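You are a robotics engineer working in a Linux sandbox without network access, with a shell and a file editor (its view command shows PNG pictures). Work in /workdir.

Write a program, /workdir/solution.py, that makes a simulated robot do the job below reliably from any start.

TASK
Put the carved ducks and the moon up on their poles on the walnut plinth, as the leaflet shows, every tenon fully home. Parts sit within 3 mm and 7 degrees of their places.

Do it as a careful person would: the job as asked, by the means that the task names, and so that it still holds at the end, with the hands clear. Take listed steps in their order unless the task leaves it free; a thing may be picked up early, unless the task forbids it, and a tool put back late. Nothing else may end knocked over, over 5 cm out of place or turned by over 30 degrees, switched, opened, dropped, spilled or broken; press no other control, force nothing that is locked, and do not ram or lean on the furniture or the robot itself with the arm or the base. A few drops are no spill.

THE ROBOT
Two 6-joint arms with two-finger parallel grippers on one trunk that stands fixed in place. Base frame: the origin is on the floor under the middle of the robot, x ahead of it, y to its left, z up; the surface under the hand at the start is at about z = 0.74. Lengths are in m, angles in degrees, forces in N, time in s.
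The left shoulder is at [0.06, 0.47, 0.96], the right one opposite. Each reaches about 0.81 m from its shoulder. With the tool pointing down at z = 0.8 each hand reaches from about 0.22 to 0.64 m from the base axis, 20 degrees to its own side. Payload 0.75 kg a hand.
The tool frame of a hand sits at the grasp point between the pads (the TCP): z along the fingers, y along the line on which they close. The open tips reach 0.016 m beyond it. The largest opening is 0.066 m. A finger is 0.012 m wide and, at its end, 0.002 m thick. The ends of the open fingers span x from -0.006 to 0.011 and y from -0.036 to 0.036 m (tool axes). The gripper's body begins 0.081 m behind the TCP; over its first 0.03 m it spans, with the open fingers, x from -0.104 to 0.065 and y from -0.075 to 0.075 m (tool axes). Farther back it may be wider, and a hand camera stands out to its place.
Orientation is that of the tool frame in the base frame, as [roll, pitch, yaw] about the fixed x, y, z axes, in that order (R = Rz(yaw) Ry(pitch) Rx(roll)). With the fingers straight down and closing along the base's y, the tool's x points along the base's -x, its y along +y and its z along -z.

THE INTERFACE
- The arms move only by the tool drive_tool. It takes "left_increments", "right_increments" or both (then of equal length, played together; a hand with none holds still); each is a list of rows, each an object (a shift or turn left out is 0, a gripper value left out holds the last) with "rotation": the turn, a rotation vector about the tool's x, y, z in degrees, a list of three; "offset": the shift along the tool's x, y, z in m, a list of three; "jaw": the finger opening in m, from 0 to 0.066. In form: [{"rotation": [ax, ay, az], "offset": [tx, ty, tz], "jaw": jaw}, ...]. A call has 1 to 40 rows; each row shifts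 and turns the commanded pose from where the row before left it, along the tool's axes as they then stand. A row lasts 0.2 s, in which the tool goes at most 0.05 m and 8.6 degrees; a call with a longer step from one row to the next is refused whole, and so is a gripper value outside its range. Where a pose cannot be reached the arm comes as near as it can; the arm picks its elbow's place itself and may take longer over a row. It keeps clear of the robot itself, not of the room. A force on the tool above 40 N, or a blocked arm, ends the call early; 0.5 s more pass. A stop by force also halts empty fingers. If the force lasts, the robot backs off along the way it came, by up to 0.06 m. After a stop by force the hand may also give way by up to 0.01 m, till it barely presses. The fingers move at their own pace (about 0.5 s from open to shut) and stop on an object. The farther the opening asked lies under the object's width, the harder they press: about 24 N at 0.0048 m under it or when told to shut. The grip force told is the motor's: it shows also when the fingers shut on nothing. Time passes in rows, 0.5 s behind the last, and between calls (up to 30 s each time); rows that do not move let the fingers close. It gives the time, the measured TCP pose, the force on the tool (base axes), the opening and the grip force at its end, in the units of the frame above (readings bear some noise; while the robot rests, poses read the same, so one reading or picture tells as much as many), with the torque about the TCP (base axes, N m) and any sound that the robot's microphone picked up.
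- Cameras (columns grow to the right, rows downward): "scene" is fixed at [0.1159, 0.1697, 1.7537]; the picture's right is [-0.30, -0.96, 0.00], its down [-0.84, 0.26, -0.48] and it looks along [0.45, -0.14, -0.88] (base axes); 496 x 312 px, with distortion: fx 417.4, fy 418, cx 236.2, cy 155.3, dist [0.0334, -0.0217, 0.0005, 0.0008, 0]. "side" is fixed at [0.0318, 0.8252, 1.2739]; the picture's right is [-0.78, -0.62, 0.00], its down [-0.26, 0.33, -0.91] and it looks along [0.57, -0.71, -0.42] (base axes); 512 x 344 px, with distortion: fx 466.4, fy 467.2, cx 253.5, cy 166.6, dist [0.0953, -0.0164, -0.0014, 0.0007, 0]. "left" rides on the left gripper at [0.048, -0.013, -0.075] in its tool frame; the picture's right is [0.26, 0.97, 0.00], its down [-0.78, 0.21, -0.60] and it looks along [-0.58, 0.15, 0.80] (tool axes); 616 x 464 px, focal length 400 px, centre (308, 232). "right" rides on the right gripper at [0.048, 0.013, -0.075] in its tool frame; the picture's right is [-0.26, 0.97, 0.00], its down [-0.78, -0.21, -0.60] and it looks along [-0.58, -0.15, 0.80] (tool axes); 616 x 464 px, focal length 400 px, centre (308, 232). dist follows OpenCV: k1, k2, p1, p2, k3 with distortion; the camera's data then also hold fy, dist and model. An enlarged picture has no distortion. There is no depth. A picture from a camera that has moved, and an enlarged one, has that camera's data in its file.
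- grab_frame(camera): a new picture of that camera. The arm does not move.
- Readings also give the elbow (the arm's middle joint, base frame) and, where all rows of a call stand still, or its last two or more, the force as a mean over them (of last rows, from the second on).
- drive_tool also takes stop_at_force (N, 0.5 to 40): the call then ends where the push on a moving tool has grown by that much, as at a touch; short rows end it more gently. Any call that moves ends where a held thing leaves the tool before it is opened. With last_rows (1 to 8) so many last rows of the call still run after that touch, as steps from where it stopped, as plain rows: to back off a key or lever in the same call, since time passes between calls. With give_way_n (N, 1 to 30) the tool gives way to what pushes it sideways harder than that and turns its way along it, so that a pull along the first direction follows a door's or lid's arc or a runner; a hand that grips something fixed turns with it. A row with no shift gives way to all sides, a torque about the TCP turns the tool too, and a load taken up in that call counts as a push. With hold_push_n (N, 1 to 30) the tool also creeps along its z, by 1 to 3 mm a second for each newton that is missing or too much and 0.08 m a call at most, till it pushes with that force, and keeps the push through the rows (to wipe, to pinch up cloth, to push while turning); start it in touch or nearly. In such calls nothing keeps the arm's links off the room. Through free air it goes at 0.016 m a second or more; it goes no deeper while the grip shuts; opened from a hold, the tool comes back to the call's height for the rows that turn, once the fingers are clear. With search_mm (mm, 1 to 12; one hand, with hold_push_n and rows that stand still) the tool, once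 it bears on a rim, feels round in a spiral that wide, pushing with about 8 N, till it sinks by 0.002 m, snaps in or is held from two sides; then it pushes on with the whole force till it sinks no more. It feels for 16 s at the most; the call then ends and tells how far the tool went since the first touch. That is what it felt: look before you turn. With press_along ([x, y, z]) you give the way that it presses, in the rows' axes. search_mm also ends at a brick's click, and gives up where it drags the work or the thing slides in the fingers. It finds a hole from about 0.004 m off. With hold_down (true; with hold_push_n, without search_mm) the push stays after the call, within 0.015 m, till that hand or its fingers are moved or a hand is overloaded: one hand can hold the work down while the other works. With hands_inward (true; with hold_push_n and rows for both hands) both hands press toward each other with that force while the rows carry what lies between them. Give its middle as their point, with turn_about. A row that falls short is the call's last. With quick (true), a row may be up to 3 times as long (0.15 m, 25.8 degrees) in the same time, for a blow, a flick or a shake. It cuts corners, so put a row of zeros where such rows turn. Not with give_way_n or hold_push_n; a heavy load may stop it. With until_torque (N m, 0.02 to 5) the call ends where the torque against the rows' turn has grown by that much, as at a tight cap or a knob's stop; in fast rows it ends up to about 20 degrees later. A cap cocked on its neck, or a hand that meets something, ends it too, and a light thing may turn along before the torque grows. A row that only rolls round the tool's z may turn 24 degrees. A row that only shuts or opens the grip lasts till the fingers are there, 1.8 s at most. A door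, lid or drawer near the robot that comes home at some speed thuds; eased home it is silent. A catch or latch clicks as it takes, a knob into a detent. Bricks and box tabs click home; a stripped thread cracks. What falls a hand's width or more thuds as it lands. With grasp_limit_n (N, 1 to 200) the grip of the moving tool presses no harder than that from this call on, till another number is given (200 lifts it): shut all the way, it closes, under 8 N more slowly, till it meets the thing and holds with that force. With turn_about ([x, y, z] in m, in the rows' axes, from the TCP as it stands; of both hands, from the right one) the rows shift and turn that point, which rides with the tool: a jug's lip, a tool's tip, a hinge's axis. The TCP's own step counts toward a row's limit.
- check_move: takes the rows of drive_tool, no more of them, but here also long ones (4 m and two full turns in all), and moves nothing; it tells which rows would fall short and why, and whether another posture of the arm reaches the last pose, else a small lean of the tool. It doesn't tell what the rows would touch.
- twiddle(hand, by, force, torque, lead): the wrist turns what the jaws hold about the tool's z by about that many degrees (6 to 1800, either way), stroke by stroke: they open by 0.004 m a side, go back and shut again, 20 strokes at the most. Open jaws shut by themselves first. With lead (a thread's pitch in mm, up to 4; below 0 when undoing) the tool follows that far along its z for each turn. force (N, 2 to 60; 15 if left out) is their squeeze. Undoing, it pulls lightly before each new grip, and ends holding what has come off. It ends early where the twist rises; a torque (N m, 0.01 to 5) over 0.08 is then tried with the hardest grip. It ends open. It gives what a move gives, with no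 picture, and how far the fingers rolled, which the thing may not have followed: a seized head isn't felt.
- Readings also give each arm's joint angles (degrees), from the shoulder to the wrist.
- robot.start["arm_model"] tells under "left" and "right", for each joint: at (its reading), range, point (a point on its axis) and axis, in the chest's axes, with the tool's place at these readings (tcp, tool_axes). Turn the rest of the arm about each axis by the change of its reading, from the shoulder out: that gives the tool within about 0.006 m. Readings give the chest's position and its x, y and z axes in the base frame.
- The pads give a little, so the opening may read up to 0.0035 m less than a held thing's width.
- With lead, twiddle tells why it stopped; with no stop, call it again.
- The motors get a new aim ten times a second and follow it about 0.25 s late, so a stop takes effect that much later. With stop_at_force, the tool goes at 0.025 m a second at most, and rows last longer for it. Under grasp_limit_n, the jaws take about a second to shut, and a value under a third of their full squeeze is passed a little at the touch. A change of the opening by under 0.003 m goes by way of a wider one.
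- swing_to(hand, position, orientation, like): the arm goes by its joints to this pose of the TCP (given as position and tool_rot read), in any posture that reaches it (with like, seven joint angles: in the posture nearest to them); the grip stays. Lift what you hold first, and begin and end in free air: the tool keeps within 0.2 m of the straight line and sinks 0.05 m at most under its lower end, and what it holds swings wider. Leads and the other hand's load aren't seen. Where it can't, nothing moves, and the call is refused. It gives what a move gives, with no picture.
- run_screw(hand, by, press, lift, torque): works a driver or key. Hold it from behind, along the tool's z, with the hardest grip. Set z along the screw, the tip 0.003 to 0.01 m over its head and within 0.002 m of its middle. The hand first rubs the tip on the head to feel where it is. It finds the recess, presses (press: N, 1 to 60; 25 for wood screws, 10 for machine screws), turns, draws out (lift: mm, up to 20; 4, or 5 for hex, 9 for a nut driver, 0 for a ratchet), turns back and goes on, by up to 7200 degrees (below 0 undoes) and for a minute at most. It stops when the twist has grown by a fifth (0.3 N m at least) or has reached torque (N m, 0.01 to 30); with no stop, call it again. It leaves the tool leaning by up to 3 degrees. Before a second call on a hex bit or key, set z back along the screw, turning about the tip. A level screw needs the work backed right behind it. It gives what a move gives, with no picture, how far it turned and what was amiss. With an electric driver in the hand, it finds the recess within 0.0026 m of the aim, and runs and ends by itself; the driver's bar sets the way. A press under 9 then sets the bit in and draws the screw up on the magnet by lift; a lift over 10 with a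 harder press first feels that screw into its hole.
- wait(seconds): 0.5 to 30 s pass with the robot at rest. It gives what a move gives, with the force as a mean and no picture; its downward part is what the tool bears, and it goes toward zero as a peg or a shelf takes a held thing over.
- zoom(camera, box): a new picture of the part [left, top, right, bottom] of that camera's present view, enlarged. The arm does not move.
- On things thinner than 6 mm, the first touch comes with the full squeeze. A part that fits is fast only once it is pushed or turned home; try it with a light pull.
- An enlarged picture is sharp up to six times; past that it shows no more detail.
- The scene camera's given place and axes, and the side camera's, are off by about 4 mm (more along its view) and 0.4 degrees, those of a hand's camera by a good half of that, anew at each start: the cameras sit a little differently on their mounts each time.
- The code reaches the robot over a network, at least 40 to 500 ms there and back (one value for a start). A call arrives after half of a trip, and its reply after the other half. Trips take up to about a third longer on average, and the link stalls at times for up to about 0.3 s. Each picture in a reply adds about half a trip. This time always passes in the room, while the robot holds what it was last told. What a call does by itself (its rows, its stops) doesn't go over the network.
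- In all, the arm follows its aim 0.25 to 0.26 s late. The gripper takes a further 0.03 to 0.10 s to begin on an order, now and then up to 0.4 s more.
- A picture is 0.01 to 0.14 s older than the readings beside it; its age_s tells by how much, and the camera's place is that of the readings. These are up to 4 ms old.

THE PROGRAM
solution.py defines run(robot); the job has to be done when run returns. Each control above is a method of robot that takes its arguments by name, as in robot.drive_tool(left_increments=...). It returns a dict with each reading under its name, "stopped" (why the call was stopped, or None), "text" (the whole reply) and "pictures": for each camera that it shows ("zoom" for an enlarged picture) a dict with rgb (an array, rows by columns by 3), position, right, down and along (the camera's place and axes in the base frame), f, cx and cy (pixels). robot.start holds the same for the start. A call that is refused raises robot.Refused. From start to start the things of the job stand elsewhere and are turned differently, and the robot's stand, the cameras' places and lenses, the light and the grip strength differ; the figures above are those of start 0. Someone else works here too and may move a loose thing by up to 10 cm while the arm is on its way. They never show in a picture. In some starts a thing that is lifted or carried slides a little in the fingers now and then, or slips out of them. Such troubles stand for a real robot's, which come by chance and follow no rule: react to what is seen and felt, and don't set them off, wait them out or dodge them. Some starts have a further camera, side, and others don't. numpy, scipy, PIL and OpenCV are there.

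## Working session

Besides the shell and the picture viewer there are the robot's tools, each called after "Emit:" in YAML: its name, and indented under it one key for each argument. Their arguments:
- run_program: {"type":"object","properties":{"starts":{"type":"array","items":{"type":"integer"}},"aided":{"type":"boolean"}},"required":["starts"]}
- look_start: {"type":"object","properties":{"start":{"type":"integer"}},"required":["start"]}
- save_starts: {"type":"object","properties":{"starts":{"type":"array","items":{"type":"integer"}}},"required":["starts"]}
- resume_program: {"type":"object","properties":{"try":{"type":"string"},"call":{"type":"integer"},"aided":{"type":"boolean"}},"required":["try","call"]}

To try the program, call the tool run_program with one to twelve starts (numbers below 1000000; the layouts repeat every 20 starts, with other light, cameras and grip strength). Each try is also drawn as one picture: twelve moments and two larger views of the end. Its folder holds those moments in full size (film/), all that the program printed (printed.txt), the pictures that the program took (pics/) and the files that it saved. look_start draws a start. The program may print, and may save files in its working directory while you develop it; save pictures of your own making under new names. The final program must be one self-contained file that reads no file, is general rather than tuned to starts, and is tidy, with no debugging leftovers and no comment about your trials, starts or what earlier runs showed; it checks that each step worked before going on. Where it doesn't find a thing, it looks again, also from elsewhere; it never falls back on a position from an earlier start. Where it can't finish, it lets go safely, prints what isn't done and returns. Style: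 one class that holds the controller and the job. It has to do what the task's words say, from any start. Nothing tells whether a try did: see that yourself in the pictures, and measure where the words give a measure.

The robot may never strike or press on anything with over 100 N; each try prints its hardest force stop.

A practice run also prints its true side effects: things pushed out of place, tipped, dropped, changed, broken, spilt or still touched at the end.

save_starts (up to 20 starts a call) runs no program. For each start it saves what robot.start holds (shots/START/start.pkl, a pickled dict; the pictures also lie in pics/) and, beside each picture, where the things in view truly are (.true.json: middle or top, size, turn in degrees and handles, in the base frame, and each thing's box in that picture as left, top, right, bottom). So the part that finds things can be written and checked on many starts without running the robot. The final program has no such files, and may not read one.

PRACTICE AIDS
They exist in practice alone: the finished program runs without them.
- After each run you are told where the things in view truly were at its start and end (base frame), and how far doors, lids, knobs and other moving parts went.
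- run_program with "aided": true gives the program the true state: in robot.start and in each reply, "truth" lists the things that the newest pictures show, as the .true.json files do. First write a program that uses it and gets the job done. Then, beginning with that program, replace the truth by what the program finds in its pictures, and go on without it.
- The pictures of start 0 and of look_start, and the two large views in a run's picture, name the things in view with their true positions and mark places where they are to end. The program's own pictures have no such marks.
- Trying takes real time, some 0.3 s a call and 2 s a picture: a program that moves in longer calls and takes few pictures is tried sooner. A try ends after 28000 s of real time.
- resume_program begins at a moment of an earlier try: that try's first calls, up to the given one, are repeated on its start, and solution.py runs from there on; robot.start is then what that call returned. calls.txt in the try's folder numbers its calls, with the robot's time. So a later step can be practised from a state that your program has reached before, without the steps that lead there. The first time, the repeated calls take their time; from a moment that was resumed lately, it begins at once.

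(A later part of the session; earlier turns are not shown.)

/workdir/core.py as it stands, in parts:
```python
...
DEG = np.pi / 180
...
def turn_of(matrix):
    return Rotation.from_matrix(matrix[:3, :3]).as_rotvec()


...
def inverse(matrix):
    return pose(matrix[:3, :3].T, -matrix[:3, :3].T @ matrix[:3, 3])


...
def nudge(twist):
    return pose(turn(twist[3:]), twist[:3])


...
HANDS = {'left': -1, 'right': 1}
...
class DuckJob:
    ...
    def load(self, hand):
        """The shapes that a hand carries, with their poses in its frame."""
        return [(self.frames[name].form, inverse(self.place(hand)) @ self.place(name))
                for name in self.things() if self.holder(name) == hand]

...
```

Emit:
run_program:
  starts: [60,61,62,63,64,65,66,67,68,69]

```text
start 60: the program ran to its end; ended at 1824 s after 1118 calls; force stops 0; side effects: none; picture: runs/027_start60/film.png
truly, at the start (base frame, m): walnut plinth middle [0.546, 0.125, 0.758], turned -85.0 degrees; shortest pole middle [0.51, 0.345, 0.787], turned -90.0 degrees; cherry duck body middle [0.587, -0.11, 0.767], turned -90.0 degrees; cherry duck head middle [0.523, -0.216, 0.781], turned -90.0 degrees; short pole middle [0.51, 0.475, 0.8], turned -90.0 degrees; black duck body middle [0.459, -0.11, 0.767], turned -90.0 degrees; black duck head middle [0.651, -0.216, 0.781], turned -90.0 degrees; middle pole middle [0.51, 0.41, 0.812], turned -90.0 degrees; pale duck body middle [0.523, -0.11, 0.767], turned -90.0 degrees; pale duck head middle [0.459, -0.216, 0.781], turned -90.0 degrees; long pole middle [0.61, 0.475, 0.825], turned -90.0 degrees; walnut duck body middle [0.651, -0.11, 0.767], turned -90.0 degrees; walnut duck head middle [0.587, -0.216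, 0.781], turned -90.0 degrees; longest pole middle [0.61, 0.41, 0.837], turned -90.0 degrees; gilded moon middle [0.61, 0.345, 0.789], turned -90.0 degrees; green t-shirt middle [0.608, -0.36, 0.784]
truly, at the end (base frame, m): walnut plinth middle [0.546, 0.125, 0.758], turned -85.0 degrees; shortest pole middle [0.51, 0.194, 0.799], turned 6.0 degrees; cherry duck body middle [0.509, 0.202, 0.84], turned -84.0 degrees; cherry duck head middle [0.513, 0.164, 0.868], turned -85.0 degrees; short pole middle [0.524, 0.05, 0.812], turned 5.0 degrees; black duck body middle [0.525, 0.042, 0.865], turned 96.0 degrees; black duck head middle [0.521, 0.081, 0.893], turned 95.0 degrees; middle pole middle [0.591, 0.014, 0.824], turned -85.0 degrees; pale duck body middle [0.592, 0.006, 0.89], turned 95.0 degrees; pale duck head middle [0.588, 0.045, 0.918], turned 96.0 degrees; long pole middle [0.569, 0.243, 0.837], turned -85.0 degrees; walnut duck body middle [0.568, 0.251, 0.915], turned -86.0 degrees; walnut duck head middle [0.571, 0.212, 0.943], turned -86.0 degrees; longest pole middle [0.58, 0.128, 0.849], turned -83.0 degrees; gilded moon middle [0.58, 0.128, 0.946], turned -84.0 degrees; blue duster middle [0.484, 0.624, 0.755]
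All parts are home.
survey:49 middleP:78 longestP:77 longP:86 paleB:243 moon:89 walnutB:115 shortP:93 shortestP:85 blackB:136 cherryB:145 paleH:132 cherryH:130 walnutH:133 blackH:177 return:36 review:18 real 3428 cpu 533 MB 271

start 61: the program ran to its end; ended at 1910 s after 1089 calls; force stops 0; side effects: none; picture: runs/027_start61/film.png
truly, at the start (base frame, m): walnut plinth middle [0.55, 0.13, 0.758], turned -90.0 degrees; shortest pole middle [0.521, 0.36, 0.787], turned -85.0 degrees; cherry duck body middle [0.587, -0.11, 0.767], turned -90.0 degrees; cherry duck head middle [0.523, -0.216, 0.781], turned -90.0 degrees; short pole middle [0.509, 0.489, 0.8], turned -85.0 degrees; black duck body middle [0.459, -0.11, 0.767], turned -90.0 degrees; black duck head middle [0.651, -0.216, 0.781], turned -90.0 degrees; middle pole middle [0.515, 0.424, 0.812], turned -85.0 degrees; pale duck body middle [0.523, -0.11, 0.767], turned -90.0 degrees; pale duck head middle [0.459, -0.216, 0.781], turned -90.0 degrees; long pole middle [0.609, 0.498, 0.825], turned -85.0 degrees; walnut duck body middle [0.651, -0.11, 0.767], turned -90.0 degrees; walnut duck head middle [0.587, -0.216, 0.781], turned -90.0 degrees; longest pole middle [0.615, 0.433, 0.837], turned -85.0 degrees; gilded moon middle [0.62, 0.369, 0.789], turned -85.0 degrees; green t-shirt middle [0.608, -0.36, 0.784]
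truly, at the end (base frame, m): walnut plinth middle [0.55, 0.13, 0.758], turned -90.0 degrees; shortest pole middle [0.521, 0.202, 0.799], turned 0.0 degrees; cherry duck body middle [0.521, 0.21, 0.84], turned -90.0 degrees; cherry duck head middle [0.521, 0.171, 0.868], turned -90.0 degrees; short pole middle [0.521, 0.058, 0.812], turned -1.0 degrees; black duck body middle [0.521, 0.049, 0.865], turned 89.0 degrees; black duck head middle [0.521, 0.088, 0.893], turned 89.0 degrees; middle pole middle [0.585, 0.015, 0.824], turned -180.0 degrees; pale duck body middle [0.585, 0.007, 0.89], turned 90.0 degrees; pale duck head middle [0.585, 0.046, 0.918], turned 90.0 degrees; long pole middle [0.585, 0.245, 0.837], turned -91.0 degrees; walnut duck body middle [0.585, 0.253, 0.915], turned -90.0 degrees; walnut duck head middle [0.585, 0.214, 0.943], turned -91.0 degrees; longest pole middle [0.585, 0.13, 0.849], turned 180.0 degrees; gilded moon middle [0.585, 0.13, 0.946], turned -90.0 degrees; blue duster middle [0.484, 0.624, 0.755]
All parts are home.
survey:54 middleP:87 longestP:94 longP:95 paleB:174 moon:101 walnutB:167 shortP:97 shortestP:96 blackB:150 cherryB:158 paleH:142 cherryH:134 walnutH:143 blackH:151 return:42 review:23 real 3571 cpu 518 MB 262

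start 62: the program ran to its end; ended at 1871 s after 1132 calls; force stops 0; side effects: none; picture: runs/027_start62/film.png
truly, at the start (base frame, m): walnut plinth middle [0.528, 0.126, 0.758], turned -88.0 degrees; shortest pole middle [0.52, 0.344, 0.787], turned -91.0 degrees; cherry duck body middle [0.587, -0.11, 0.767], turned -90.0 degrees; cherry duck head middle [0.523, -0.215, 0.781], turned -90.0 degrees; short pole middle [0.523, 0.474, 0.8], turned -91.0 degrees; black duck body middle [0.459, -0.11, 0.767], turned -90.0 degrees; black duck head middle [0.651, -0.215, 0.781], turned -90.0 degrees; middle pole middle [0.522, 0.409, 0.812], turned -91.0 degrees; pale duck body middle [0.523, -0.11, 0.767], turned -90.0 degrees; pale duck head middle [0.459, -0.215, 0.781], turned -90.0 degrees; long pole middle [0.623, 0.472, 0.825], turned -91.0 degrees; walnut duck body middle [0.651, -0.11, 0.767], turned -90.0 degrees; walnut duck head middle [0.587, -0.215, 0.781], turned -90.0 degrees; longest pole middle [0.622, 0.407, 0.837], turned -91.0 degrees; gilded moon middle [0.62, 0.342, 0.789], turned -91.0 degrees; duck board middle [0.555, -0.155, 0.751], turned -90.0 degrees
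truly, at the end (base frame, m): walnut plinth middle [0.528, 0.126, 0.758], turned -88.0 degrees; shortest pole middle [0.497, 0.197, 0.799], turned 2.0 degrees; cherry duck body middle [0.497, 0.205, 0.84], turned -88.0 degrees; cherry duck head middle [0.498, 0.166, 0.868], turned -88.0 degrees; short pole middle [0.502, 0.053, 0.812], turned -178.0 degrees; black duck body middle [0.502, 0.044, 0.865], turned 92.0 degrees; black duck head middle [0.501, 0.083, 0.893], turned 92.0 degrees; middle pole middle [0.567, 0.013, 0.824], turned -178.0 degrees; pale duck body middle [0.568, 0.004, 0.89], turned 92.0 degrees; pale duck head middle [0.566, 0.043, 0.918], turned 92.0 degrees; long pole middle [0.559, 0.242, 0.837], turned -88.0 degrees; walnut duck body middle [0.559, 0.25, 0.915], turned -88.0 degrees; walnut duck head middle [0.56, 0.211, 0.943], turned -89.0 degrees; longest pole middle [0.563, 0.128, 0.849], turned -89.0 degrees; gilded moon middle [0.563, 0.128, 0.946], turned -89.0 degrees; blue duster middle [0.483, 0.624, 0.755]
[752] t=1233 FAIL install pale head Setback('a place is out of reach') trace:925<glide:929<mount:1695<install:1738
Setback: a place is out of reach.
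All parts are home.
survey:48 middleP:87 longestP:112 longP:84 paleB:163 moon:93 walnutB:128 shortP:87 shortestP:88 blackB:136 cherryB:145 paleH:62 paleH:31 paleH:127 cherryH:136 walnutH:140 blackH:139 return:36 review:27 real 3589 cpu 547 MB 261

start 63: the program ran to its end; ended at 1977 s after 1049 calls; force stops 0; side effects: none; picture: runs/027_start63/film.png
truly, at the start (base frame, m): walnut plinth middle [0.528, 0.131, 0.758], turned -93.0 degrees; shortest pole middle [0.513, 0.35, 0.787], turned -96.0 degrees; cherry duck body middle [0.587, -0.11, 0.767], turned -90.0 degrees; cherry duck head middle [0.523, -0.215, 0.781], turned -90.0 degrees; short pole middle [0.528, 0.479, 0.8], turned -96.0 degrees; black duck body middle [0.459, -0.11, 0.767], turned -90.0 degrees; black duck head middle [0.651, -0.215, 0.781], turned -90.0 degrees; middle pole middle [0.521, 0.414, 0.812], turned -96.0 degrees; pale duck body middle [0.523, -0.11, 0.767], turned -90.0 degrees; pale duck head middle [0.459, -0.215, 0.781], turned -90.0 degrees; long pole middle [0.627, 0.468, 0.825], turned -96.0 degrees; walnut duck body middle [0.651, -0.11, 0.767], turned -90.0 degrees; walnut duck head middle [0.587, -0.215, 0.781], turned -90.0 degrees; longest pole middle [0.62, 0.403, 0.837], turned -96.0 degrees; gilded moon middle [0.613, 0.339, 0.789], turned -96.0 degrees; duck board middle [0.555, -0.155, 0.751], turned -90.0 degrees
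truly, at the end (base frame, m): walnut plinth middle [0.528, 0.131, 0.758], turned -93.0 degrees; shortest pole middle [0.503, 0.205, 0.799], turned -3.0 degrees; cherry duck body middle [0.503, 0.213, 0.84], turned -94.0 degrees; cherry duck head middle [0.501, 0.174, 0.868], turned -94.0 degrees; short pole middle [0.495, 0.061, 0.812], turned -3.0 degrees; black duck body middle [0.495, 0.053, 0.865], turned 87.0 degrees; black duck head middle [0.497, 0.092, 0.893], turned 87.0 degrees; middle pole middle [0.557, 0.014, 0.824], turned 175.0 degrees; pale duck body middle [0.556, 0.006, 0.89], turned 84.0 degrees; pale duck head middle [0.56, 0.045, 0.918], turned 81.0 degrees; long pole middle [0.569, 0.244, 0.837], turned -93.0 degrees; walnut duck body middle [0.569, 0.253, 0.915], turned -93.0 degrees; walnut duck head middle [0.567, 0.214, 0.943], turned -94.0 degrees; longest pole middle [0.563, 0.13, 0.849], turned 177.0 degrees; gilded moon middle [0.562, 0.129, 0.946], turned -93.0 degrees; blue duster middle [0.483, 0.624, 0.755]
All parts are home.
survey:59 middleP:94 longestP:106 longP:90 paleB:190 moon:99 walnutB:141 shortP:101 shortestP:95 blackB:201 cherryB:160 paleH:105 cherryH:155 walnutH:156 blackH:154 return:48 review:23 real 3573 cpu 503 MB 268

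start 64: the program ran to its end; ended at 2095 s after 1180 calls; force stops 0; side effects: none; picture: runs/027_start64/film.png
truly, at the start (base frame, m): walnut plinth middle [0.543, 0.125, 0.758], turned -84.0 degrees; shortest pole middle [0.517, 0.351, 0.787], turned -85.0 degrees; cherry duck body middle [0.587, -0.11, 0.767], turned -90.0 degrees; cherry duck head middle [0.523, -0.216, 0.781], turned -90.0 degrees; short pole middle [0.506, 0.48, 0.8], turned -85.0 degrees; black duck body middle [0.459, -0.11, 0.767], turned -90.0 degrees; black duck head middle [0.651, -0.216, 0.781], turned -90.0 degrees; middle pole middle [0.511, 0.416, 0.812], turned -85.0 degrees; pale duck body middle [0.523, -0.11, 0.767], turned -90.0 degrees; pale duck head middle [0.459, -0.216, 0.781], turned -90.0 degrees; long pole middle [0.605, 0.489, 0.825], turned -85.0 degrees; walnut duck body middle [0.651, -0.11, 0.767], turned -90.0 degrees; walnut duck head middle [0.587, -0.216, 0.781], turned -90.0 degrees; longest pole middle [0.611, 0.424, 0.837], turned -85.0 degrees; gilded moon middle [0.617, 0.36, 0.789], turned -85.0 degrees; duck board middle [0.555, -0.155, 0.751], turned -90.0 degrees
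truly, at the end (base frame, m): walnut plinth middle [0.543, 0.125, 0.758], turned -84.0 degrees; shortest pole middle [0.507, 0.193, 0.799], turned 6.0 degrees; cherry duck body middle [0.506, 0.202, 0.84], turned -84.0 degrees; cherry duck head middle [0.51, 0.163, 0.868], turned -84.0 degrees; short pole middle [0.522, 0.05, 0.812], turned 6.0 degrees; black duck body middle [0.523, 0.042, 0.865], turned 96.0 degrees; black duck head middle [0.519, 0.081, 0.893], turned 96.0 degrees; middle pole middle [0.59, 0.014, 0.824], turned -82.0 degrees; pale duck body middle [0.591, 0.006, 0.89], turned 97.0 degrees; pale duck head middle [0.586, 0.044, 0.918], turned 97.0 degrees; long pole middle [0.565, 0.243, 0.837], turned -84.0 degrees; walnut duck body middle [0.564, 0.251, 0.915], turned -85.0 degrees; walnut duck head middle [0.568, 0.213, 0.943], turned -85.0 degrees; longest pole middle [0.578, 0.129, 0.849], turned -84.0 degrees; gilded moon middle [0.578, 0.128, 0.946], turned -84.0 degrees; blue duster middle [0.484, 0.624, 0.755]
[849] STOP stopped in row 30 (left hand): the held thing left the tool; the commanded pose is now the measured one []
[849] ['heard: thud']
[849] t=1518 FAIL install cherry head Setback('the cherry head slipped out of the fingers') drive:900<follow:913<travel:1118<approach:1508<mount:1691<install:1738
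Setback: the cherry head slipped out of the fingers.
[881] found cherry head True table [422.55 143.65 747.78] z [-0.99 -0.16  0.01] pics 10
All parts are home.
survey:55 middleP:89 longestP:99 longP:88 paleB:189 moon:96 walnutB:146 shortP:109 shortestP:94 blackB:154 cherryB:148 paleH:149 cherryH:100 cherryH:38 cherryH:176 walnutH:143 blackH:146 return:48 review:24 real 3741 cpu 561 MB 263

start 65: the program ran to its end; ended at 2045 s after 1139 calls; force stops 0; side effects: none; picture: runs/027_start65/film.png
truly, at the start (base frame, m): walnut plinth middle [0.539, 0.133, 0.758], turned -88.0 degrees; shortest pole middle [0.511, 0.351, 0.787], turned -90.0 degrees; cherry duck body middle [0.587, -0.11, 0.767], turned -90.0 degrees; cherry duck head middle [0.523, -0.215, 0.781], turned -90.0 degrees; short pole middle [0.511, 0.481, 0.8], turned -90.0 degrees; black duck body middle [0.459, -0.11, 0.767], turned -90.0 degrees; black duck head middle [0.651, -0.215, 0.781], turned -90.0 degrees; middle pole middle [0.511, 0.416, 0.812], turned -90.0 degrees; pale duck body middle [0.523, -0.11, 0.767], turned -90.0 degrees; pale duck head middle [0.459, -0.215, 0.781], turned -90.0 degrees; long pole middle [0.611, 0.481, 0.825], turned -90.0 degrees; walnut duck body middle [0.651, -0.11, 0.767], turned -90.0 degrees; walnut duck head middle [0.587, -0.215, 0.781], turned -90.0 degrees; longest pole middle [0.611, 0.416, 0.837], turned -90.0 degrees; gilded moon middle [0.611, 0.351, 0.789], turned -90.0 degrees; blue duster middle [0.483, 0.624, 0.755]
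truly, at the end (base frame, m): walnut plinth middle [0.539, 0.133, 0.758], turned -88.0 degrees; shortest pole middle [0.508, 0.204, 0.799], turned 2.0 degrees; cherry duck body middle [0.507, 0.212, 0.84], turned -88.0 degrees; cherry duck head middle [0.509, 0.173, 0.868], turned -88.0 degrees; short pole middle [0.512, 0.06, 0.812], turned -179.0 degrees; black duck body middle [0.512, 0.052, 0.865], turned 91.0 degrees; black duck head middle [0.512, 0.091, 0.893], turned 92.0 degrees; middle pole middle [0.578, 0.019, 0.824], turned -178.0 degrees; pale duck body middle [0.578, 0.011, 0.89], turned 92.0 degrees; pale duck head middle [0.578, 0.05, 0.918], turned 91.0 degrees; long pole middle [0.57, 0.249, 0.837], turned -88.0 degrees; walnut duck body middle [0.571, 0.257, 0.915], turned -89.0 degrees; walnut duck head middle [0.571, 0.218, 0.943], turned -89.0 degrees; longest pole middle [0.574, 0.134, 0.849], turned -177.0 degrees; gilded moon middle [0.574, 0.134, 0.946], turned -89.0 degrees; blue duster middle [0.483, 0.624, 0.755]
[379] STOP stopped in row 11 (right hand): the held thing left the tool; the commanded pose is now the measured one []
[379] t=670 FAIL install walnut body Setback('the walnut body slipped out of the fingers') drive:900<follow:913<travel:1118<approach:1508<install:1735
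Setback: the walnut body slipped out of the fingers.
[412] found walnut body True table [ 455.74 -131.75  767.85] z [-0. -0.  1.] pics 10
[412] NO GRIP walnut body
[412] stroke right [ 0. -0. -1.] [-60.   103.92   0.  ]
[432] found walnut body True table [404.35 -44.58 762.25] z [0.01 0.36 0.93] pics 3
[432] raked walnut body [ 455.74 -131.75  767.85] -> [404.35 -44.58 762.25]
All parts are home.
survey:56 middleP:97 longestP:97 longP:95 paleB:179 moon:94 walnutB:54 walnutB:44 walnutB:155 shortP:98 shortestP:92 blackB:152 cherryB:156 paleH:185 cherryH:146 walnutH:136 blackH:145 return:39 review:24 real 3764 cpu 583 MB 265

start 66: the program ran to its end; ended at 1986 s after 1111 calls; force stops 0; side effects: none; picture: runs/027_start66/film.png
truly, at the start (base frame, m): walnut plinth middle [0.55, 0.13, 0.758], turned -90.0 degrees; shortest pole middle [0.52, 0.363, 0.787], turned -90.0 degrees; cherry duck body middle [0.587, -0.11, 0.767], turned -90.0 degrees; cherry duck head middle [0.523, -0.215, 0.781], turned -90.0 degrees; short pole middle [0.521, 0.493, 0.8], turned -90.0 degrees; black duck body middle [0.459, -0.11, 0.767], turned -90.0 degrees; black duck head middle [0.651, -0.215, 0.781], turned -90.0 degrees; middle pole middle [0.521, 0.428, 0.812], turned -90.0 degrees; pale duck body middle [0.523, -0.11, 0.767], turned -90.0 degrees; pale duck head middle [0.459, -0.215, 0.781], turned -90.0 degrees; long pole middle [0.621, 0.493, 0.825], turned -90.0 degrees; walnut duck body middle [0.651, -0.11, 0.767], turned -90.0 degrees; walnut duck head middle [0.587, -0.215, 0.781], turned -90.0 degrees; longest pole middle [0.621, 0.428, 0.837], turned -90.0 degrees; gilded moon middle [0.62, 0.363, 0.789], turned -90.0 degrees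; duck board middle [0.555, -0.155, 0.751], turned -90.0 degrees
truly, at the end (base frame, m): walnut plinth middle [0.55, 0.13, 0.758], turned -90.0 degrees; shortest pole middle [0.521, 0.203, 0.799], turned 0.0 degrees; cherry duck body middle [0.52, 0.211, 0.84], turned -90.0 degrees; cherry duck head middle [0.52, 0.172, 0.868], turned -90.0 degrees; short pole middle [0.521, 0.058, 0.812], turned -1.0 degrees; black duck body middle [0.521, 0.05, 0.865], turned 89.0 degrees; black duck head middle [0.522, 0.089, 0.893], turned 89.0 degrees; middle pole middle [0.585, 0.015, 0.824], turned 179.0 degrees; pale duck body middle [0.584, 0.007, 0.89], turned 89.0 degrees; pale duck head middle [0.585, 0.046, 0.918], turned 89.0 degrees; long pole middle [0.585, 0.245, 0.837], turned 180.0 degrees; walnut duck body middle [0.585, 0.254, 0.915], turned -90.0 degrees; walnut duck head middle [0.585, 0.215, 0.943], turned -90.0 degrees; longest pole middle [0.585, 0.13, 0.849], turned -90.0 degrees; gilded moon middle [0.585, 0.13, 0.946], turned -90.0 degrees; blue duster middle [0.483, 0.624, 0.755]
[710] t=1258 FAIL install cherry body Setback('the shortest pole is not where it was') see:1030<check:1682<mount:1703<install:1738
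Setback: the shortest pole is not where it was.
All parts are home.
survey:57 middleP:92 longestP:93 longP:96 paleB:180 moon:99 walnutB:143 shortP:103 shortestP:96 blackB:152 cherryB:148 cherryB:36 cherryB:74 paleH:111 cherryH:141 walnutH:140 blackH:156 return:43 review:24 real 3617 cpu 507 MB 263

start 67: the program ran to its end; ended at 1751 s after 1057 calls; force stops 0; side effects: none; picture: runs/027_start67/film.png
truly, at the start (base frame, m): walnut plinth middle [0.55, 0.131, 0.758], turned -99.0 degrees; shortest pole middle [0.508, 0.355, 0.787], turned -91.0 degrees; cherry duck body middle [0.587, -0.11, 0.767], turned -90.0 degrees; cherry duck head middle [0.523, -0.216, 0.781], turned -90.0 degrees; short pole middle [0.511, 0.485, 0.8], turned -91.0 degrees; black duck body middle [0.459, -0.11, 0.767], turned -90.0 degrees; black duck head middle [0.651, -0.216, 0.781], turned -90.0 degrees; middle pole middle [0.51, 0.42, 0.812], turned -91.0 degrees; pale duck body middle [0.523, -0.11, 0.767], turned -90.0 degrees; pale duck head middle [0.459, -0.216, 0.781], turned -90.0 degrees; long pole middle [0.611, 0.483, 0.825], turned -91.0 degrees; walnut duck body middle [0.651, -0.11, 0.767], turned -90.0 degrees; walnut duck head middle [0.587, -0.216, 0.781], turned -90.0 degrees; longest pole middle [0.61, 0.418, 0.837], turned -91.0 degrees; gilded moon middle [0.608, 0.353, 0.789], turned -91.0 degrees; duck board middle [0.555, -0.155, 0.751], turned -90.0 degrees
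truly, at the end (base frame, m): walnut plinth middle [0.55, 0.131, 0.758], turned -99.0 degrees; shortest pole middle [0.533, 0.207, 0.799], turned -9.0 degrees; cherry duck body middle [0.534, 0.215, 0.84], turned -100.0 degrees; cherry duck head middle [0.527, 0.177, 0.868], turned -100.0 degrees; short pole middle [0.51, 0.065, 0.812], turned -10.0 degrees; black duck body middle [0.509, 0.057, 0.865], turned 80.0 degrees; black duck head middle [0.515, 0.095, 0.893], turned 80.0 degrees; middle pole middle [0.566, 0.012, 0.824], turned 170.0 degrees; pale duck body middle [0.564, 0.004, 0.89], turned 80.0 degrees; pale duck head middle [0.571, 0.042, 0.918], turned 80.0 degrees; long pole middle [0.603, 0.239, 0.837], turned -99.0 degrees; walnut duck body middle [0.604, 0.247, 0.915], turned -99.0 degrees; walnut duck head middle [0.598, 0.208, 0.943], turned -99.0 degrees; longest pole middle [0.584, 0.125, 0.849], turned 171.0 degrees; gilded moon middle [0.584, 0.125, 0.946], turned -99.0 degrees; blue duster middle [0.484, 0.624, 0.755]
All parts are home.
survey:49 middleP:87 longestP:91 longP:100 paleB:167 moon:88 walnutB:125 shortP:86 shortestP:82 blackB:141 cherryB:131 paleH:90 cherryH:126 walnutH:202 blackH:129 return:35 review:21 real 3366 cpu 520 MB 278

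start 68: the program ran to its end; ended at 2032 s after 1156 calls; force stops 0; side effects: none; picture: runs/027_start68/film.png
truly, at the start (base frame, m): walnut plinth middle [0.55, 0.13, 0.758], turned -90.0 degrees; shortest pole middle [0.527, 0.363, 0.787], turned -79.0 degrees; cherry duck body middle [0.587, -0.11, 0.767], turned -90.0 degrees; cherry duck head middle [0.523, -0.216, 0.781], turned -90.0 degrees; short pole middle [0.503, 0.491, 0.8], turned -79.0 degrees; black duck body middle [0.459, -0.11, 0.767], turned -90.0 degrees; black duck head middle [0.651, -0.216, 0.781], turned -90.0 degrees; middle pole middle [0.515, 0.427, 0.812], turned -79.0 degrees; pale duck body middle [0.523, -0.11, 0.767], turned -90.0 degrees; pale duck head middle [0.459, -0.216, 0.781], turned -90.0 degrees; long pole middle [0.601, 0.509, 0.825], turned -79.0 degrees; walnut duck body middle [0.651, -0.11, 0.767], turned -90.0 degrees; walnut duck head middle [0.587, -0.216, 0.781], turned -90.0 degrees; longest pole middle [0.613, 0.445, 0.837], turned -79.0 degrees; gilded moon middle [0.625, 0.381, 0.789], turned -79.0 degrees; duck board middle [0.555, -0.155, 0.751], turned -90.0 degrees
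truly, at the end (base frame, m): walnut plinth middle [0.55, 0.13, 0.758], turned -90.0 degrees; shortest pole middle [0.521, 0.202, 0.799], turned 0.0 degrees; cherry duck body middle [0.521, 0.211, 0.84], turned -91.0 degrees; cherry duck head middle [0.52, 0.172, 0.868], turned -91.0 degrees; short pole middle [0.521, 0.058, 0.812], turned 0.0 degrees; black duck body middle [0.521, 0.049, 0.865], turned 90.0 degrees; black duck head middle [0.521, 0.088, 0.893], turned 90.0 degrees; middle pole middle [0.585, 0.015, 0.824], turned -90.0 degrees; pale duck body middle [0.585, 0.007, 0.89], turned 90.0 degrees; pale duck head middle [0.585, 0.045, 0.918], turned 90.0 degrees; long pole middle [0.585, 0.245, 0.837], turned -90.0 degrees; walnut duck body middle [0.585, 0.253, 0.915], turned -91.0 degrees; walnut duck head middle [0.584, 0.215, 0.943], turned -91.0 degrees; longest pole middle [0.585, 0.13, 0.849], turned -89.0 degrees; gilded moon middle [0.585, 0.13, 0.946], turned -89.0 degrees; blue duster middle [0.484, 0.624, 0.755]
[694] t=1230 FAIL install cherry body Setback('the shortest pole is not where it was') see:1030<check:1682<mount:1703<install:1738
Setback: the shortest pole is not where it was.
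All parts are home.
survey:56 middleP:89 longestP:94 longP:94 paleB:184 moon:91 walnutB:138 shortP:99 shortestP:87 blackB:149 cherryB:149 cherryB:39 cherryB:52 paleH:139 cherryH:142 walnutH:135 blackH:234 return:40 review:19 real 3828 cpu 551 MB 282

start 69: the program ran to its end; ended at 1827 s after 1131 calls; force stops 0; side effects: none; picture: runs/027_start69/film.png
truly, at the start (base frame, m): walnut plinth middle [0.537, 0.127, 0.758], turned -99.0 degrees; shortest pole middle [0.522, 0.343, 0.787], turned -94.0 degrees; cherry duck body middle [0.587, -0.11, 0.767], turned -90.0 degrees; cherry duck head middle [0.523, -0.216, 0.781], turned -90.0 degrees; short pole middle [0.531, 0.473, 0.8], turned -94.0 degrees; black duck body middle [0.459, -0.11, 0.767], turned -90.0 degrees; black duck head middle [0.651, -0.216, 0.781], turned -90.0 degrees; middle pole middle [0.527, 0.408, 0.812], turned -94.0 degrees; pale duck body middle [0.523, -0.11, 0.767], turned -90.0 degrees; pale duck head middle [0.459, -0.216, 0.781], turned -90.0 degrees; long pole middle [0.631, 0.465, 0.825], turned -94.0 degrees; walnut duck body middle [0.651, -0.11, 0.767], turned -90.0 degrees; walnut duck head middle [0.587, -0.216, 0.781], turned -90.0 degrees; longest pole middle [0.626, 0.4, 0.837], turned -94.0 degrees; gilded moon middle [0.622, 0.336, 0.789], turned -94.0 degrees; green t-shirt middle [0.608, -0.36, 0.784]
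truly, at the end (base frame, m): walnut plinth middle [0.536, 0.127, 0.758], turned -99.0 degrees; shortest pole middle [0.519, 0.202, 0.799], turned -9.0 degrees; cherry duck body middle [0.521, 0.21, 0.84], turned -99.0 degrees; cherry duck head middle [0.515, 0.172, 0.868], turned -100.0 degrees; short pole middle [0.496, 0.06, 0.812], turned -9.0 degrees; black duck body middle [0.495, 0.052, 0.865], turned 80.0 degrees; black duck head middle [0.502, 0.09, 0.893], turned 80.0 degrees; middle pole middle [0.553, 0.008, 0.824], turned 171.0 degrees; pale duck body middle [0.552, -0.001, 0.89], turned 80.0 degrees; pale duck head middle [0.558, 0.038, 0.918], turned 80.0 degrees; long pole middle [0.589, 0.235, 0.837], turned -99.0 degrees; walnut duck body middle [0.59, 0.243, 0.915], turned -96.0 degrees; walnut duck head middle [0.585, 0.204, 0.943], turned -99.0 degrees; longest pole middle [0.571, 0.121, 0.849], turned -98.0 degrees; gilded moon middle [0.571, 0.121, 0.946], turned -98.0 degrees; blue duster middle [0.484, 0.624, 0.755]
All parts are home.
survey:48 middleP:80 longestP:86 longP:88 paleB:169 moon:85 walnutB:169 shortP:91 shortestP:89 blackB:170 cherryB:147 paleH:87 cherryH:129 walnutH:142 blackH:182 return:44 review:18 real 3473 cpu 526 MB 266
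```

```bash
cd /workdir; ls runs/027_start63; cp -r src tmp/src_027
grep -E "seated|home " runs/027_start63/notes.txt | cut -c1-120
```

```text
calls.txt
ck
data.pkl
film
film.png
notes.txt
ov
pics
printed.txt
replies.txt
snap
solution.py
[91] home middle pole True [-0.01 -0.01 -0.04 -0.28 -0.06 -0.45]
[91] seated [-0.01 -0.01 -0.04 -0.28 -0.06 -0.45]
[148] home longest pole True [ 0.02  0.16  0.01 -0.17 -0.    0.66]
[148] seated [ 0.02  0.16  0.01 -0.17 -0.    0.66]
[198] home long pole True [-0.02  0.15  0.02 -0.14 -0.01 -0.18]
[198] seated [-0.02  0.15  0.02 -0.14 -0.01 -0.18]
[299] home pale body True [-0.1  -0.07  0.04 -0.23  0.08  0.26]
[299] seated [-0.1  -0.07  0.04 -0.23  0.08  0.26]
[353] home moon True [-0.03 -0.12 -0.06 -0.17  0.02  0.24]
[353] seated [-0.03 -0.12 -0.06 -0.17  0.02  0.24]
[430] home walnut body True [-0.09  0.03 -0.02  0.21  0.18  0.2 ]
[430] seated [-0.09  0.03 -0.02  0.21  0.18  0.2 ]
[483] home short pole True [ 0.    0.17 -0.04 -0.1   0.08  0.42]
[483] seated [ 0.    0.17 -0.04 -0.1   0.08  0.42]
[535] home shortest pole True [-0.19 -0.07  0.02  0.01 -0.01 -0.09]
[535] seated [-0.19 -0.07  0.02  0.01 -0.01 -0.09]
[641] home black body True [-0.06 -0.15 -0.   -0.1   0.06  0.05]
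[641] seated [-0.06 -0.15 -0.   -0.1   0.06  0.05]
[722] home cherry body True [-0.12  0.04  0.08  0.26  0.36 -0.22]
[722] seated [-0.12  0.04  0.08  0.26  0.36 -0.22]
[776] home pale head True [-0.03  0.06 -0.07  0.03  0.1  -2.35]
[776] seated [-0.03  0.06 -0.07  0.03  0.1  -2.35]
[855] home cherry head True [-0.05  0.07 -0.02  0.02  0.13 -0.76]
[855] seated [-0.05  0.07 -0.02  0.02  0.13 -0.76]
[936] home walnut head True [-0.07  0.07 -0.04 -0.03  0.1  -0.44]
[936] seated [-0.07  0.07 -0.04 -0.03  0.1  -0.44]
[1015] home black head True [ 0.08  0.01  0.   -0.09  0.16 -0.19]
[1015] seated [ 0.08  0.01  0.   -0.09  0.16 -0.19]
```

View /workdir/runs/027_start63/film.png

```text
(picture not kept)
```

```bash
cd /workdir; awk '/install pale head/,/seated/' runs/027_start63/notes.txt | cut -c1-150 | head -50; echo; awk '/install pale head/,/FAIL/' runs/027_start62/notes.txt | cut -c1-150 | head -40
```

```text
[722] ===== install pale head t=1334
[722] route pale head 2.3s cost 3.4 right (-3, 0, 24) [-0.27 -0.65 -0.71]
[722] grasp pale head right
[727] pic 201 right f400 1.3s board:84 paleH:83 cherryH:90
[731] pic 202 right f400 0.5s board:85 paleH:84 cherryH:89
[738] shut [-0.16 -0.2   0.48  0.18  0.05  0.02] [ 0.2 -0.2  0.7] [-0.13 -0.05 -0.07] 12.5 33.0
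[744] pic 203 right f400 2.6s board:84 cherryH:91 paleH:86
[744] in hand [-1.01 -0.7   1.1  -1.13  1.28 -2.21] [0.39 0.35 0.64 0.49 0.35 0.28] 12.5 32.6
[744] route pale head 0.0s cost 1.1 right None [-0.26 -0.65 -0.71]
[744] mount pale head
[744] checkpoint m_pale_head
[750] pic 204 left f400 2.5s board:63 middleP:79 longestP:72 paleB:78 moon:85 walnutH:78 blackH:85 paleH:84
[750] pic 205 right f400 4.3s plinth:79 board:79 rack:80 longestP:81 paleB:86 moon:88 shortestP:79 blackB:90 cherryB:88 paleH:88
[750]    see [-3.55 -3.87 41.47 -0.36  0.45 -0.44] [0.27 0.31 0.23 0.41 0.29 0.28]
[751]    glide [ 2.17  3.58 20.18  0.09 -0.07  0.31] [ 0.2 -0.3  1.8]
[752]    settle [-1.51  0.04 15.66  0.24  0.36 -0.16] [-7.  -5.2  0.8]
[758] pic 206 left f1086 0.9s middleP:73 paleB:83 moon:91 paleH:79
[758] pic 207 right f400 1.6s plinth:84 board:82 rack:84 longestP:65 paleB:82 shortestP:80 blackB:89 cherryB:89 paleH:88
[758] pic 208 scene f2573 0.4s plinth:89 middleP:79 paleB:86 paleH:78
[758] pic 209 side f2815 0.4s longestP:86 longP:87 paleB:89 moon:90 walnutB:85 blackB:86
[758]    see [-1.64  0.14 15.74  0.83  0.19 -3.9 ] [0.15 0.19 0.17 0.27 0.17 0.25]
[761]    settle [-1.1  -0.6  17.26 -0.22 -0.1  -0.31] [1.1 0.2 2.9]
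[762]    glide [ 0.17 -0.35 12.11 -0.14 -0.08 -0.11] [-0.9  0.1  1.9]
[763]    glide [-1.11 -0.53  6.54  0.08  0.08 -0.06] [2.3 2.1 3. ]
[764]    glide [ 0.77  0.22  0.2   0.28 -0.35  0.23] [-1.3 -1.1  2.4]
[768] pic 210 left f1086 1.3s middleP:71 paleB:84 moon:83 paleH:81
[768] pic 211 right f400 1.0s plinth:85 board:86 longestP:69 paleB:88 shortestP:80 blackB:89 cherryB:89 paleH:88
[768]    see [-0.03 -0.52 -0.19  0.02 -1.09 -2.52] [0.25 0.3  0.21 0.45 0.3  0.37]
[776] pic 212 left f948 1.7s middleP:72 paleB:86 moon:84 paleH:86
[776] pic 213 right f400 2.5s plinth:87 board:89 longestP:77 paleB:86 shortestP:75 blackB:89 cherryB:86 paleH:84
[776] pic 214 scene f2566 0.8s plinth:89 board:63 middleP:79 paleB:87 paleH:73
[776] pic 215 side f2651 0.7s longestP:88 longP:86 paleB:83 moon:90 walnutB:89 blackB:87
[776] measure 212 left {'pale head': 0.86}
[776] measure 213 right {'pale head': 0.85}
[776] measure 214 scene {'pale head': 0.73}
[776] measure 215 side {}
[776] pic 212 left f948 0.8s middleP:73 paleB:86 moon:84 paleH:86
[776] pic 213 right f400 1.2s plinth:87 board:89 longestP:78 paleB:86 shortestP:75 blackB:89 cherryB:86 paleH:84
[776] pic 214 scene f2566 0.7s plinth:89 board:63 middleP:79 paleB:87 paleH:73
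[776] pic 215 side f2651 0.8s longestP:88 longP:86 paleB:83 moon:90 walnutB:89 blackB:87
[776] home pale head True [-0.03  0.06 -0.07  0.03  0.1  -2.35]
[776] seated [-0.03  0.06 -0.07  0.03  0.1  -2.35]

[725] ===== install pale head t=1170
[725] route pale head 2.8s cost 3.1 right (-3, 0, 24) [-0.28 -0.65 -0.71]
[725] grasp pale head right
[730] pic 201 right f400 1.1s board:80 paleH:74 cherryH:80
[734] pic 202 right f400 0.7s board:81 paleH:79 cherryH:86
[740] shut [ 0.41  0.11 -1.38 -0.08 -0.24  0.02] [-0.4 -0.3  0.8] [-0.09  0.01 -0.04] 12.5 33.3
[746] pic 203 right f400 2.0s board:78 cherryH:90 paleH:79
[746] in hand [-0.33 -0.9  -0.69 -0.74  0.63 -0.67] [0.36 0.28 0.56 0.39 0.32 0.29] 12.5 32.9
[746] route pale head 0.0s cost 1.5 right None [-0.28 -0.65 -0.71]
[746] mount pale head
[746] checkpoint m_pale_head
[752] pic 204 left f400 1.5s board:72 middleP:74 longestP:81 paleB:87 moon:85 walnutH:89 blackH:85 paleH:83
[752] pic 205 right f400 4.0s plinth:77 board:82 rack:69 longestP:53 paleB:83 moon:48 shortestP:79 cherryB:86 paleH:42
[752] RECALL pale head 0.55
[752] pic 204 left f400 1.8s board:72 middleP:73 longestP:81 paleB:87 moon:86 walnutH:89 blackH:85 paleH:86
[752] pic 205 right f400 2.5s plinth:76 board:82 rack:69 longestP:68 paleB:84 moon:74 shortestP:78 cherryB:86 paleH:80
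[752] recall pale head 0.82
[752]    see [ 1.8  -1.11 44.14  0.41 -0.84 -9.94] [0.19 0.24 0.18 0.31 0.22 0.25]
[752] t=1233 FAIL install pale head Setback('a place is out of reach') trace:925<glide:929<mount:1695<install:1738
[775] ===== install pale head t=1264
[775] route pale head 15.1s cost 4.1 right None [ 0.19  0.02 -0.98] -> left (0, 0, -8)
[776] grasp pale head left
[781] pic 219 left f400 1.1s board:83 paleH:84
[781] pic 220 right f400 0.5s paleH:86
[786] pic 221 left f400 1.2s board:81 cherryH:76 paleH:87
[786] pic 222 right f400 0.5s paleH:85
[792] shut [ 1.33  0.85  0.81 -0.11  0.3  -0.02] [-1.3  0.5 -0.1] [-0.15 -0.01  0.11] 7.1000000000000005 32.4
[799] pic 223 left f400 1.6s board:80 cherryH:85 paleH:87
[799] pic 224 right f400 0.6s paleH:79
[800] in hand [-1.56 -0.11  1.42 -0.12 -0.88 -0.04] [1.   0.26 0.31 0.31 0.53 0.34] 7.0 33.0
[800] route pale head 2.5s cost 4.3 left None [-0.32 -0.86 -0.39] -> right (-3, 0, 24)
[801] grasp pale head right
[806] pic 225 right f400 0.5s paleH:81
[806] pic 226 left f400 1.7s board:84 paleH:90
[811] pic 227 right f400 0.7s paleH:81
[811] pic 228 left f400 0.9s board:83 paleH:90
[818] shut [ 0.26  0.51 -0.35 -0.02 -0.04  0.38] [-1.8 -0.1  0.8] [-0.04 -0.04 -0.12] 12.5 33.3
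[825] pic 229 right f400 1.7s paleH:84
[825] pic 230 left f400 4.0s board:83 paleH:87
[826] in hand [ 0.42 -0.87 -1.92 -0.6   1.   -0.08] [0.45 0.22 0.53 0.26 0.32 0.25] 12.4 33.0
```

```bash
cd /workdir; for s in 66 68; do awk '/mount cherry body/,/FAIL/' runs/027_start$s/notes.txt | cut -c1-170 | head -34; echo; done
```

```text
[687] mount cherry body
[687] checkpoint m_cherry_body
[694] pic 183 right f400 1.6s plinth:83 rack:77 longestP:74 longP:59 paleB:87 moon:84 walnutB:87 shortestP:71 blackB:86 cherryB:89
[694] pic 184 left f400 2.6s plinth:90 rack:84 longP:87 walnutB:87 shortestP:77 cherryB:84
[694]    see [-2.89  1.7  50.01 -0.28  0.35  0.59] [0.43 0.3  0.27 0.51 0.28 0.39]
[695]    glide [ 1.3  -0.4  23.77 -0.3   0.08  0.11] [-5.5  5.5  4.2]
[696]    settle [ 0.25 -0.36 20.16  0.21 -0.05 -0.05] [-3.2  6.   3.7]
[702] pic 185 right f1724 1.9s plinth:87 rack:87 longP:83 shortestP:88 blackB:89 cherryB:90
[702] pic 186 left f400 1.0s plinth:90 rack:79 longP:85 walnutB:89 shortestP:72 cherryB:86
[702] pic 187 scene f2566 0.8s plinth:86 longestP:88 longP:84 shortestP:86 cherryB:90
[702] pic 188 side f2785 0.9s plinth:91 rack:76 longestP:89 longP:81 shortP:85 shortestP:87 blackB:88 cherryB:89
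[702]    see [ 0.16 -0.94 19.62  0.04  0.1   0.1 ] [0.23 0.17 0.16 0.38 0.24 0.3 ]
[703]    settle [-0.64 -0.81 16.47 -0.03  0.18  0.02] [-4.1  5.2  3.2]
[704]    glide [ 0.52  0.06 11.04  0.13  0.11 -0.21] [-5.9  5.5  4.1]
[705]    glide [-0.17 -0.28  9.1   0.02 -0.53  0.03] [-3.9  4.1  3.3]
[706]    glide [ 0.76  0.88  0.55  0.21 -0.29 -0.01] [-5.5  5.6  3.9]
[710] pic 189 right f1720 1.0s plinth:88 rack:86 longP:83 blackB:88 cherryB:90
[710] pic 190 left f400 0.9s plinth:81 rack:78 longP:84 walnutB:89 cherryB:87
[710] RECALL shortest pole 0.0
[710] measure 189 right {}
[710] measure 190 left {}
[710] recall shortest pole 0.0
[710] t=1258 FAIL install cherry body Setback('the shortest pole is not where it was') see:1030<check:1682<mount:1703<install:1738
[734] mount cherry body
[734] checkpoint m_cherry_body
[740] pic 204 right f400 2.2s plinth:79 board:70 rack:79 middleP:69 longestP:69 longP:81 paleB:84 moon:68 shortP:67 shortestP:74 blackB:84 cherryB:83
[740] pic 205 left f400 2.3s plinth:90 rack:85 longP:87 walnutB:89 shortestP:81 cherryB:84
[740]    see [-1.79 -1.66 41.5  -0.83  0.92  0.08] [0.47 0.35 0.3  0.59 0.33 0.49]
[741]    glide [-0.95  0.17 25.25 -0.3   0.28  0.15] [-4.5  5.2  4.7]
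[742]    settle [ 0.62  1.18 19.02  0.12 -0.25  0.3 ] [-4.3  7.4  4.5]
[748] pic 206 right f2108 4.0s plinth:87 rack:83 longestP:89 longP:78 shortestP:87 blackB:89 cherryB:89
[748] pic 207 left f400 1.0s plinth:91 rack:80 longP:83 walnutB:89 shortestP:79 cherryB:83
[748] pic 208 scene f2566 0.6s plinth:86 longestP:86 longP:84 shortestP:87 cherryB:89
[748] pic 209 side f2785 0.8s plinth:90 rack:85 longestP:88 longP:83 shortP:86 shortestP:87 blackB:88 cherryB:91

[671] mount cherry body
[671] checkpoint m_cherry_body
[677] pic 183 right f400 1.0s plinth:88 rack:82 longestP:79 longP:65 paleB:85 moon:83 walnutB:88 shortestP:74 blackB:88 cherryB:88
[677] pic 184 left f400 1.4s plinth:90 rack:80 longP:84 walnutB:88 shortestP:79 cherryB:86
[677]    see [ 4.63  1.99 52.72  0.87  0.05 -0.16] [0.45 0.31 0.28 0.55 0.27 0.41]
[678]    glide [-1.51  0.65 24.5  -0.42  0.11  0.12] [-1.7  1.2  3.2]
[679]    settle [-0.99 -1.05 18.7   0.1   0.44  0.16] [-3.5  5.5  3.5]
[685] pic 185 right f1749 1.7s plinth:87 rack:80 longP:87 shortestP:88 blackB:89 cherryB:88
[685] pic 186 left f400 1.1s plinth:91 rack:73 longP:81 walnutB:88 shortestP:64 cherryB:86
[685] pic 187 scene f2566 0.6s plinth:86 longestP:87 longP:82 shortestP:87 cherryB:90
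[685] pic 188 side f2815 0.7s plinth:83 board:67 middleP:84 longestP:81 longP:77 shortP:85 shortestP:86 cherryB:86
[685]    see [-0.35 -1.31 16.94 -0.28  0.35 -0.39] [0.18 0.15 0.11 0.35 0.19 0.3 ]
[687]    settle [ 0.31 -0.02 18.4   0.19  0.16 -0.27] [-0.8  2.7  1.2]
[688]    glide [-1.32 -1.45 10.44 -0.07  0.26 -0.05] [-3.2  6.6  4.5]
[689]    glide [ 0.52  0.51  5.83 -0.01 -0.27  0.32] [-3.9  4.   3.4]
[690]    glide [ 1.44  1.37  1.47 -0.07  0.03 -0.17] [-1.9  2.3  3.7]
[694] pic 189 right f1749 5.7s plinth:89 rack:84 longP:87 blackB:89 cherryB:90
[694] pic 190 left f400 3.4s plinth:90 rack:81 longP:81 walnutB:88 shortestP:18 cherryB:86
[694] RECALL shortest pole 0.18
[694] measure 189 right {}
[694] measure 190 left {}
[694] recall shortest pole 0.18
[694] t=1230 FAIL install cherry body Setback('the shortest pole is not where it was') see:1030<check:1682<mount:1703<install:1738
[719] mount cherry body
[719] checkpoint m_cherry_body
[725] pic 204 right f400 4.1s plinth:77 board:83 rack:85 middleP:63 longestP:74 longP:87 paleB:88 moon:62 shortP:69 shortestP:71 blackB:87 cherryB:88
[725] pic 205 left f400 1.8s plinth:90 rack:80 longP:83 walnutB:89 shortestP:57 cherryB:86
[725]    see [-3.69  0.96 39.15 -1.5   1.69  1.34] [0.48 0.33 0.29 0.59 0.33 0.49]
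[726]    glide [-1.56  0.25 24.78 -0.14  0.43 -0.02] [ 1.  -0.2  2.2]
[727]    settle [-1.06 -0.61 18.48 -0.38  0.05  0.29] [-2.6  4.5  2.3]
[733] pic 206 right f2126 3.4s plinth:87 rack:83 longestP:88 longP:90 shortestP:88 blackB:89 cherryB:90
[733] pic 207 left f400 1.3s plinth:88 rack:73 longP:84 walnutB:86 shortestP:58 cherryB:83
[733] pic 208 scene f2566 0.5s plinth:87 longestP:87 longP:81 shortestP:87 cherryB:90
[733] pic 209 side f2815 0.8s plinth:83 middleP:87 longestP:80 longP:75 shortP:84 shortestP:84 cherryB:88
```

```bash
cd /workdir; cat > t39.py <<'E'
"in-hand drift of held parts over the looks: t39.py RUN PATTERN"
import pickle,glob,sys
from core import *
np.set_printoptions(precision=1,suppress=True,linewidth=220)
for d in sorted(glob.glob(f'runs/{int(sys.argv[1]):03d}_start*')):
    last={}; out=[]
    for f in sorted(glob.glob(d+'/snap/*.pkl')):
        S=pickle.load(open(f,'rb'))['after']
        for n,(p,b,at) in S['frames'].items():
            if sys.argv[2] in n and p in HANDS:
                W=b@nudge(S['state'][at]); t=S['reply']['time_s']
                if not out or out[-1][:2]!=[n,p] or t-out[-1][3][-1][0]>70: out.append([n,p,W,[]])
                L=out[-1][3]; e=(t,turn_of(inverse(out[-1][2])@W)/DEG,S['reply'][p+'_grip_width']*1000)
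                if L and L[-1][0]==t: L[-1]=e
                else: L.append(e)
    for n,p,W,L in out:
        if len(L)>2 and abs(W[2,1])<.9: print(d[-2:],n,p,'closing',W[1,:3].round(2).tolist(),np.array([e[1][2] for e in L]),np.array([e[2] for e in L])[[0,-1]])
E
python3 t39.py 27 head | awk '!/closing \[-?0.0[0-9]?, -?1.0/' | cut -c1-150
```

```text
60 black head right closing [0.34, 0.94, 0.01] [0.2 0.6 0.7 0.5] [12.5 12.5]
61 pale head left closing [-0.87, 0.48, -0.06] [-0.2  0.6  1.5  1.6] [12.7 12.6]
61 walnut head left closing [0.88, 0.46, 0.07] [-0.1 -0.4 -1.6 -2.2] [12.9 12.4]
62 pale head right closing [-0.37, -0.93, -0.02] [  0.   -9.6 -10.4 -10.4 -10.4 -10.4 -10.4 -11.4 -11.6] [12.5 12. ]
62 pale head right closing [-0.38, -0.92, -0.02] [ 0.  -0.1 -0.4 -0.5] [12.5 12.4]
63 pale head right closing [-0.35, -0.94, -0.03] [ 0.  -0.1 -3.9 -8.4] [12.5 12.1]
65 pale head right closing [-0.35, -0.94, -0.03] [ 0.  -0.2 -1. ] [12.6 12.6]
65 pale head left closing [1.0, 0.0, -0.01] [-0.   0.2  0.3] [6.8 6.8]
65 pale head right closing [0.35, 0.94, 0.01] [-0.2  0.1  1.3  1.1] [12.5 12.6]
66 pale head right closing [-0.36, -0.93, -0.04] [ 0.  -0.2 -0.2 -0.3] [12.5 12.5]
67 pale head right closing [-0.38, -0.92, -0.04] [ 0.  -0.2 -0.2 -0.4] [12.5 12.4]
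67 walnut head left closing [0.37, 0.93, 0.02] [1.3 0.8 0.3] [12.5 12.4]
67 walnut head left closing [-0.35, 0.94, 0.0] [-2.4 -1.9 -1.1 -1.1] [12.8 12.7]
68 black head right closing [0.37, 0.93, 0.0] [-0.1  0.4 -0.9 -0.7 -1.2 -2.3] [12.9 12.7]
69 pale head right closing [-0.36, -0.93, -0.02] [ 0.  -0.1 -0.2 -0.5] [12.6 12.6]
69 black head right closing [-0.36, 0.93, 0.01] [0.  0.7 0.9] [12.8 12.7]
69 black head left closing [1.0, 0.04, -0.0] [2.4 2.6 2.7] [6.7 6.7]
69 black head right closing [-0.92, -0.38, -0.06] [ 0.1  0.1 -0.1 -0. ] [13.2 13.1]
```

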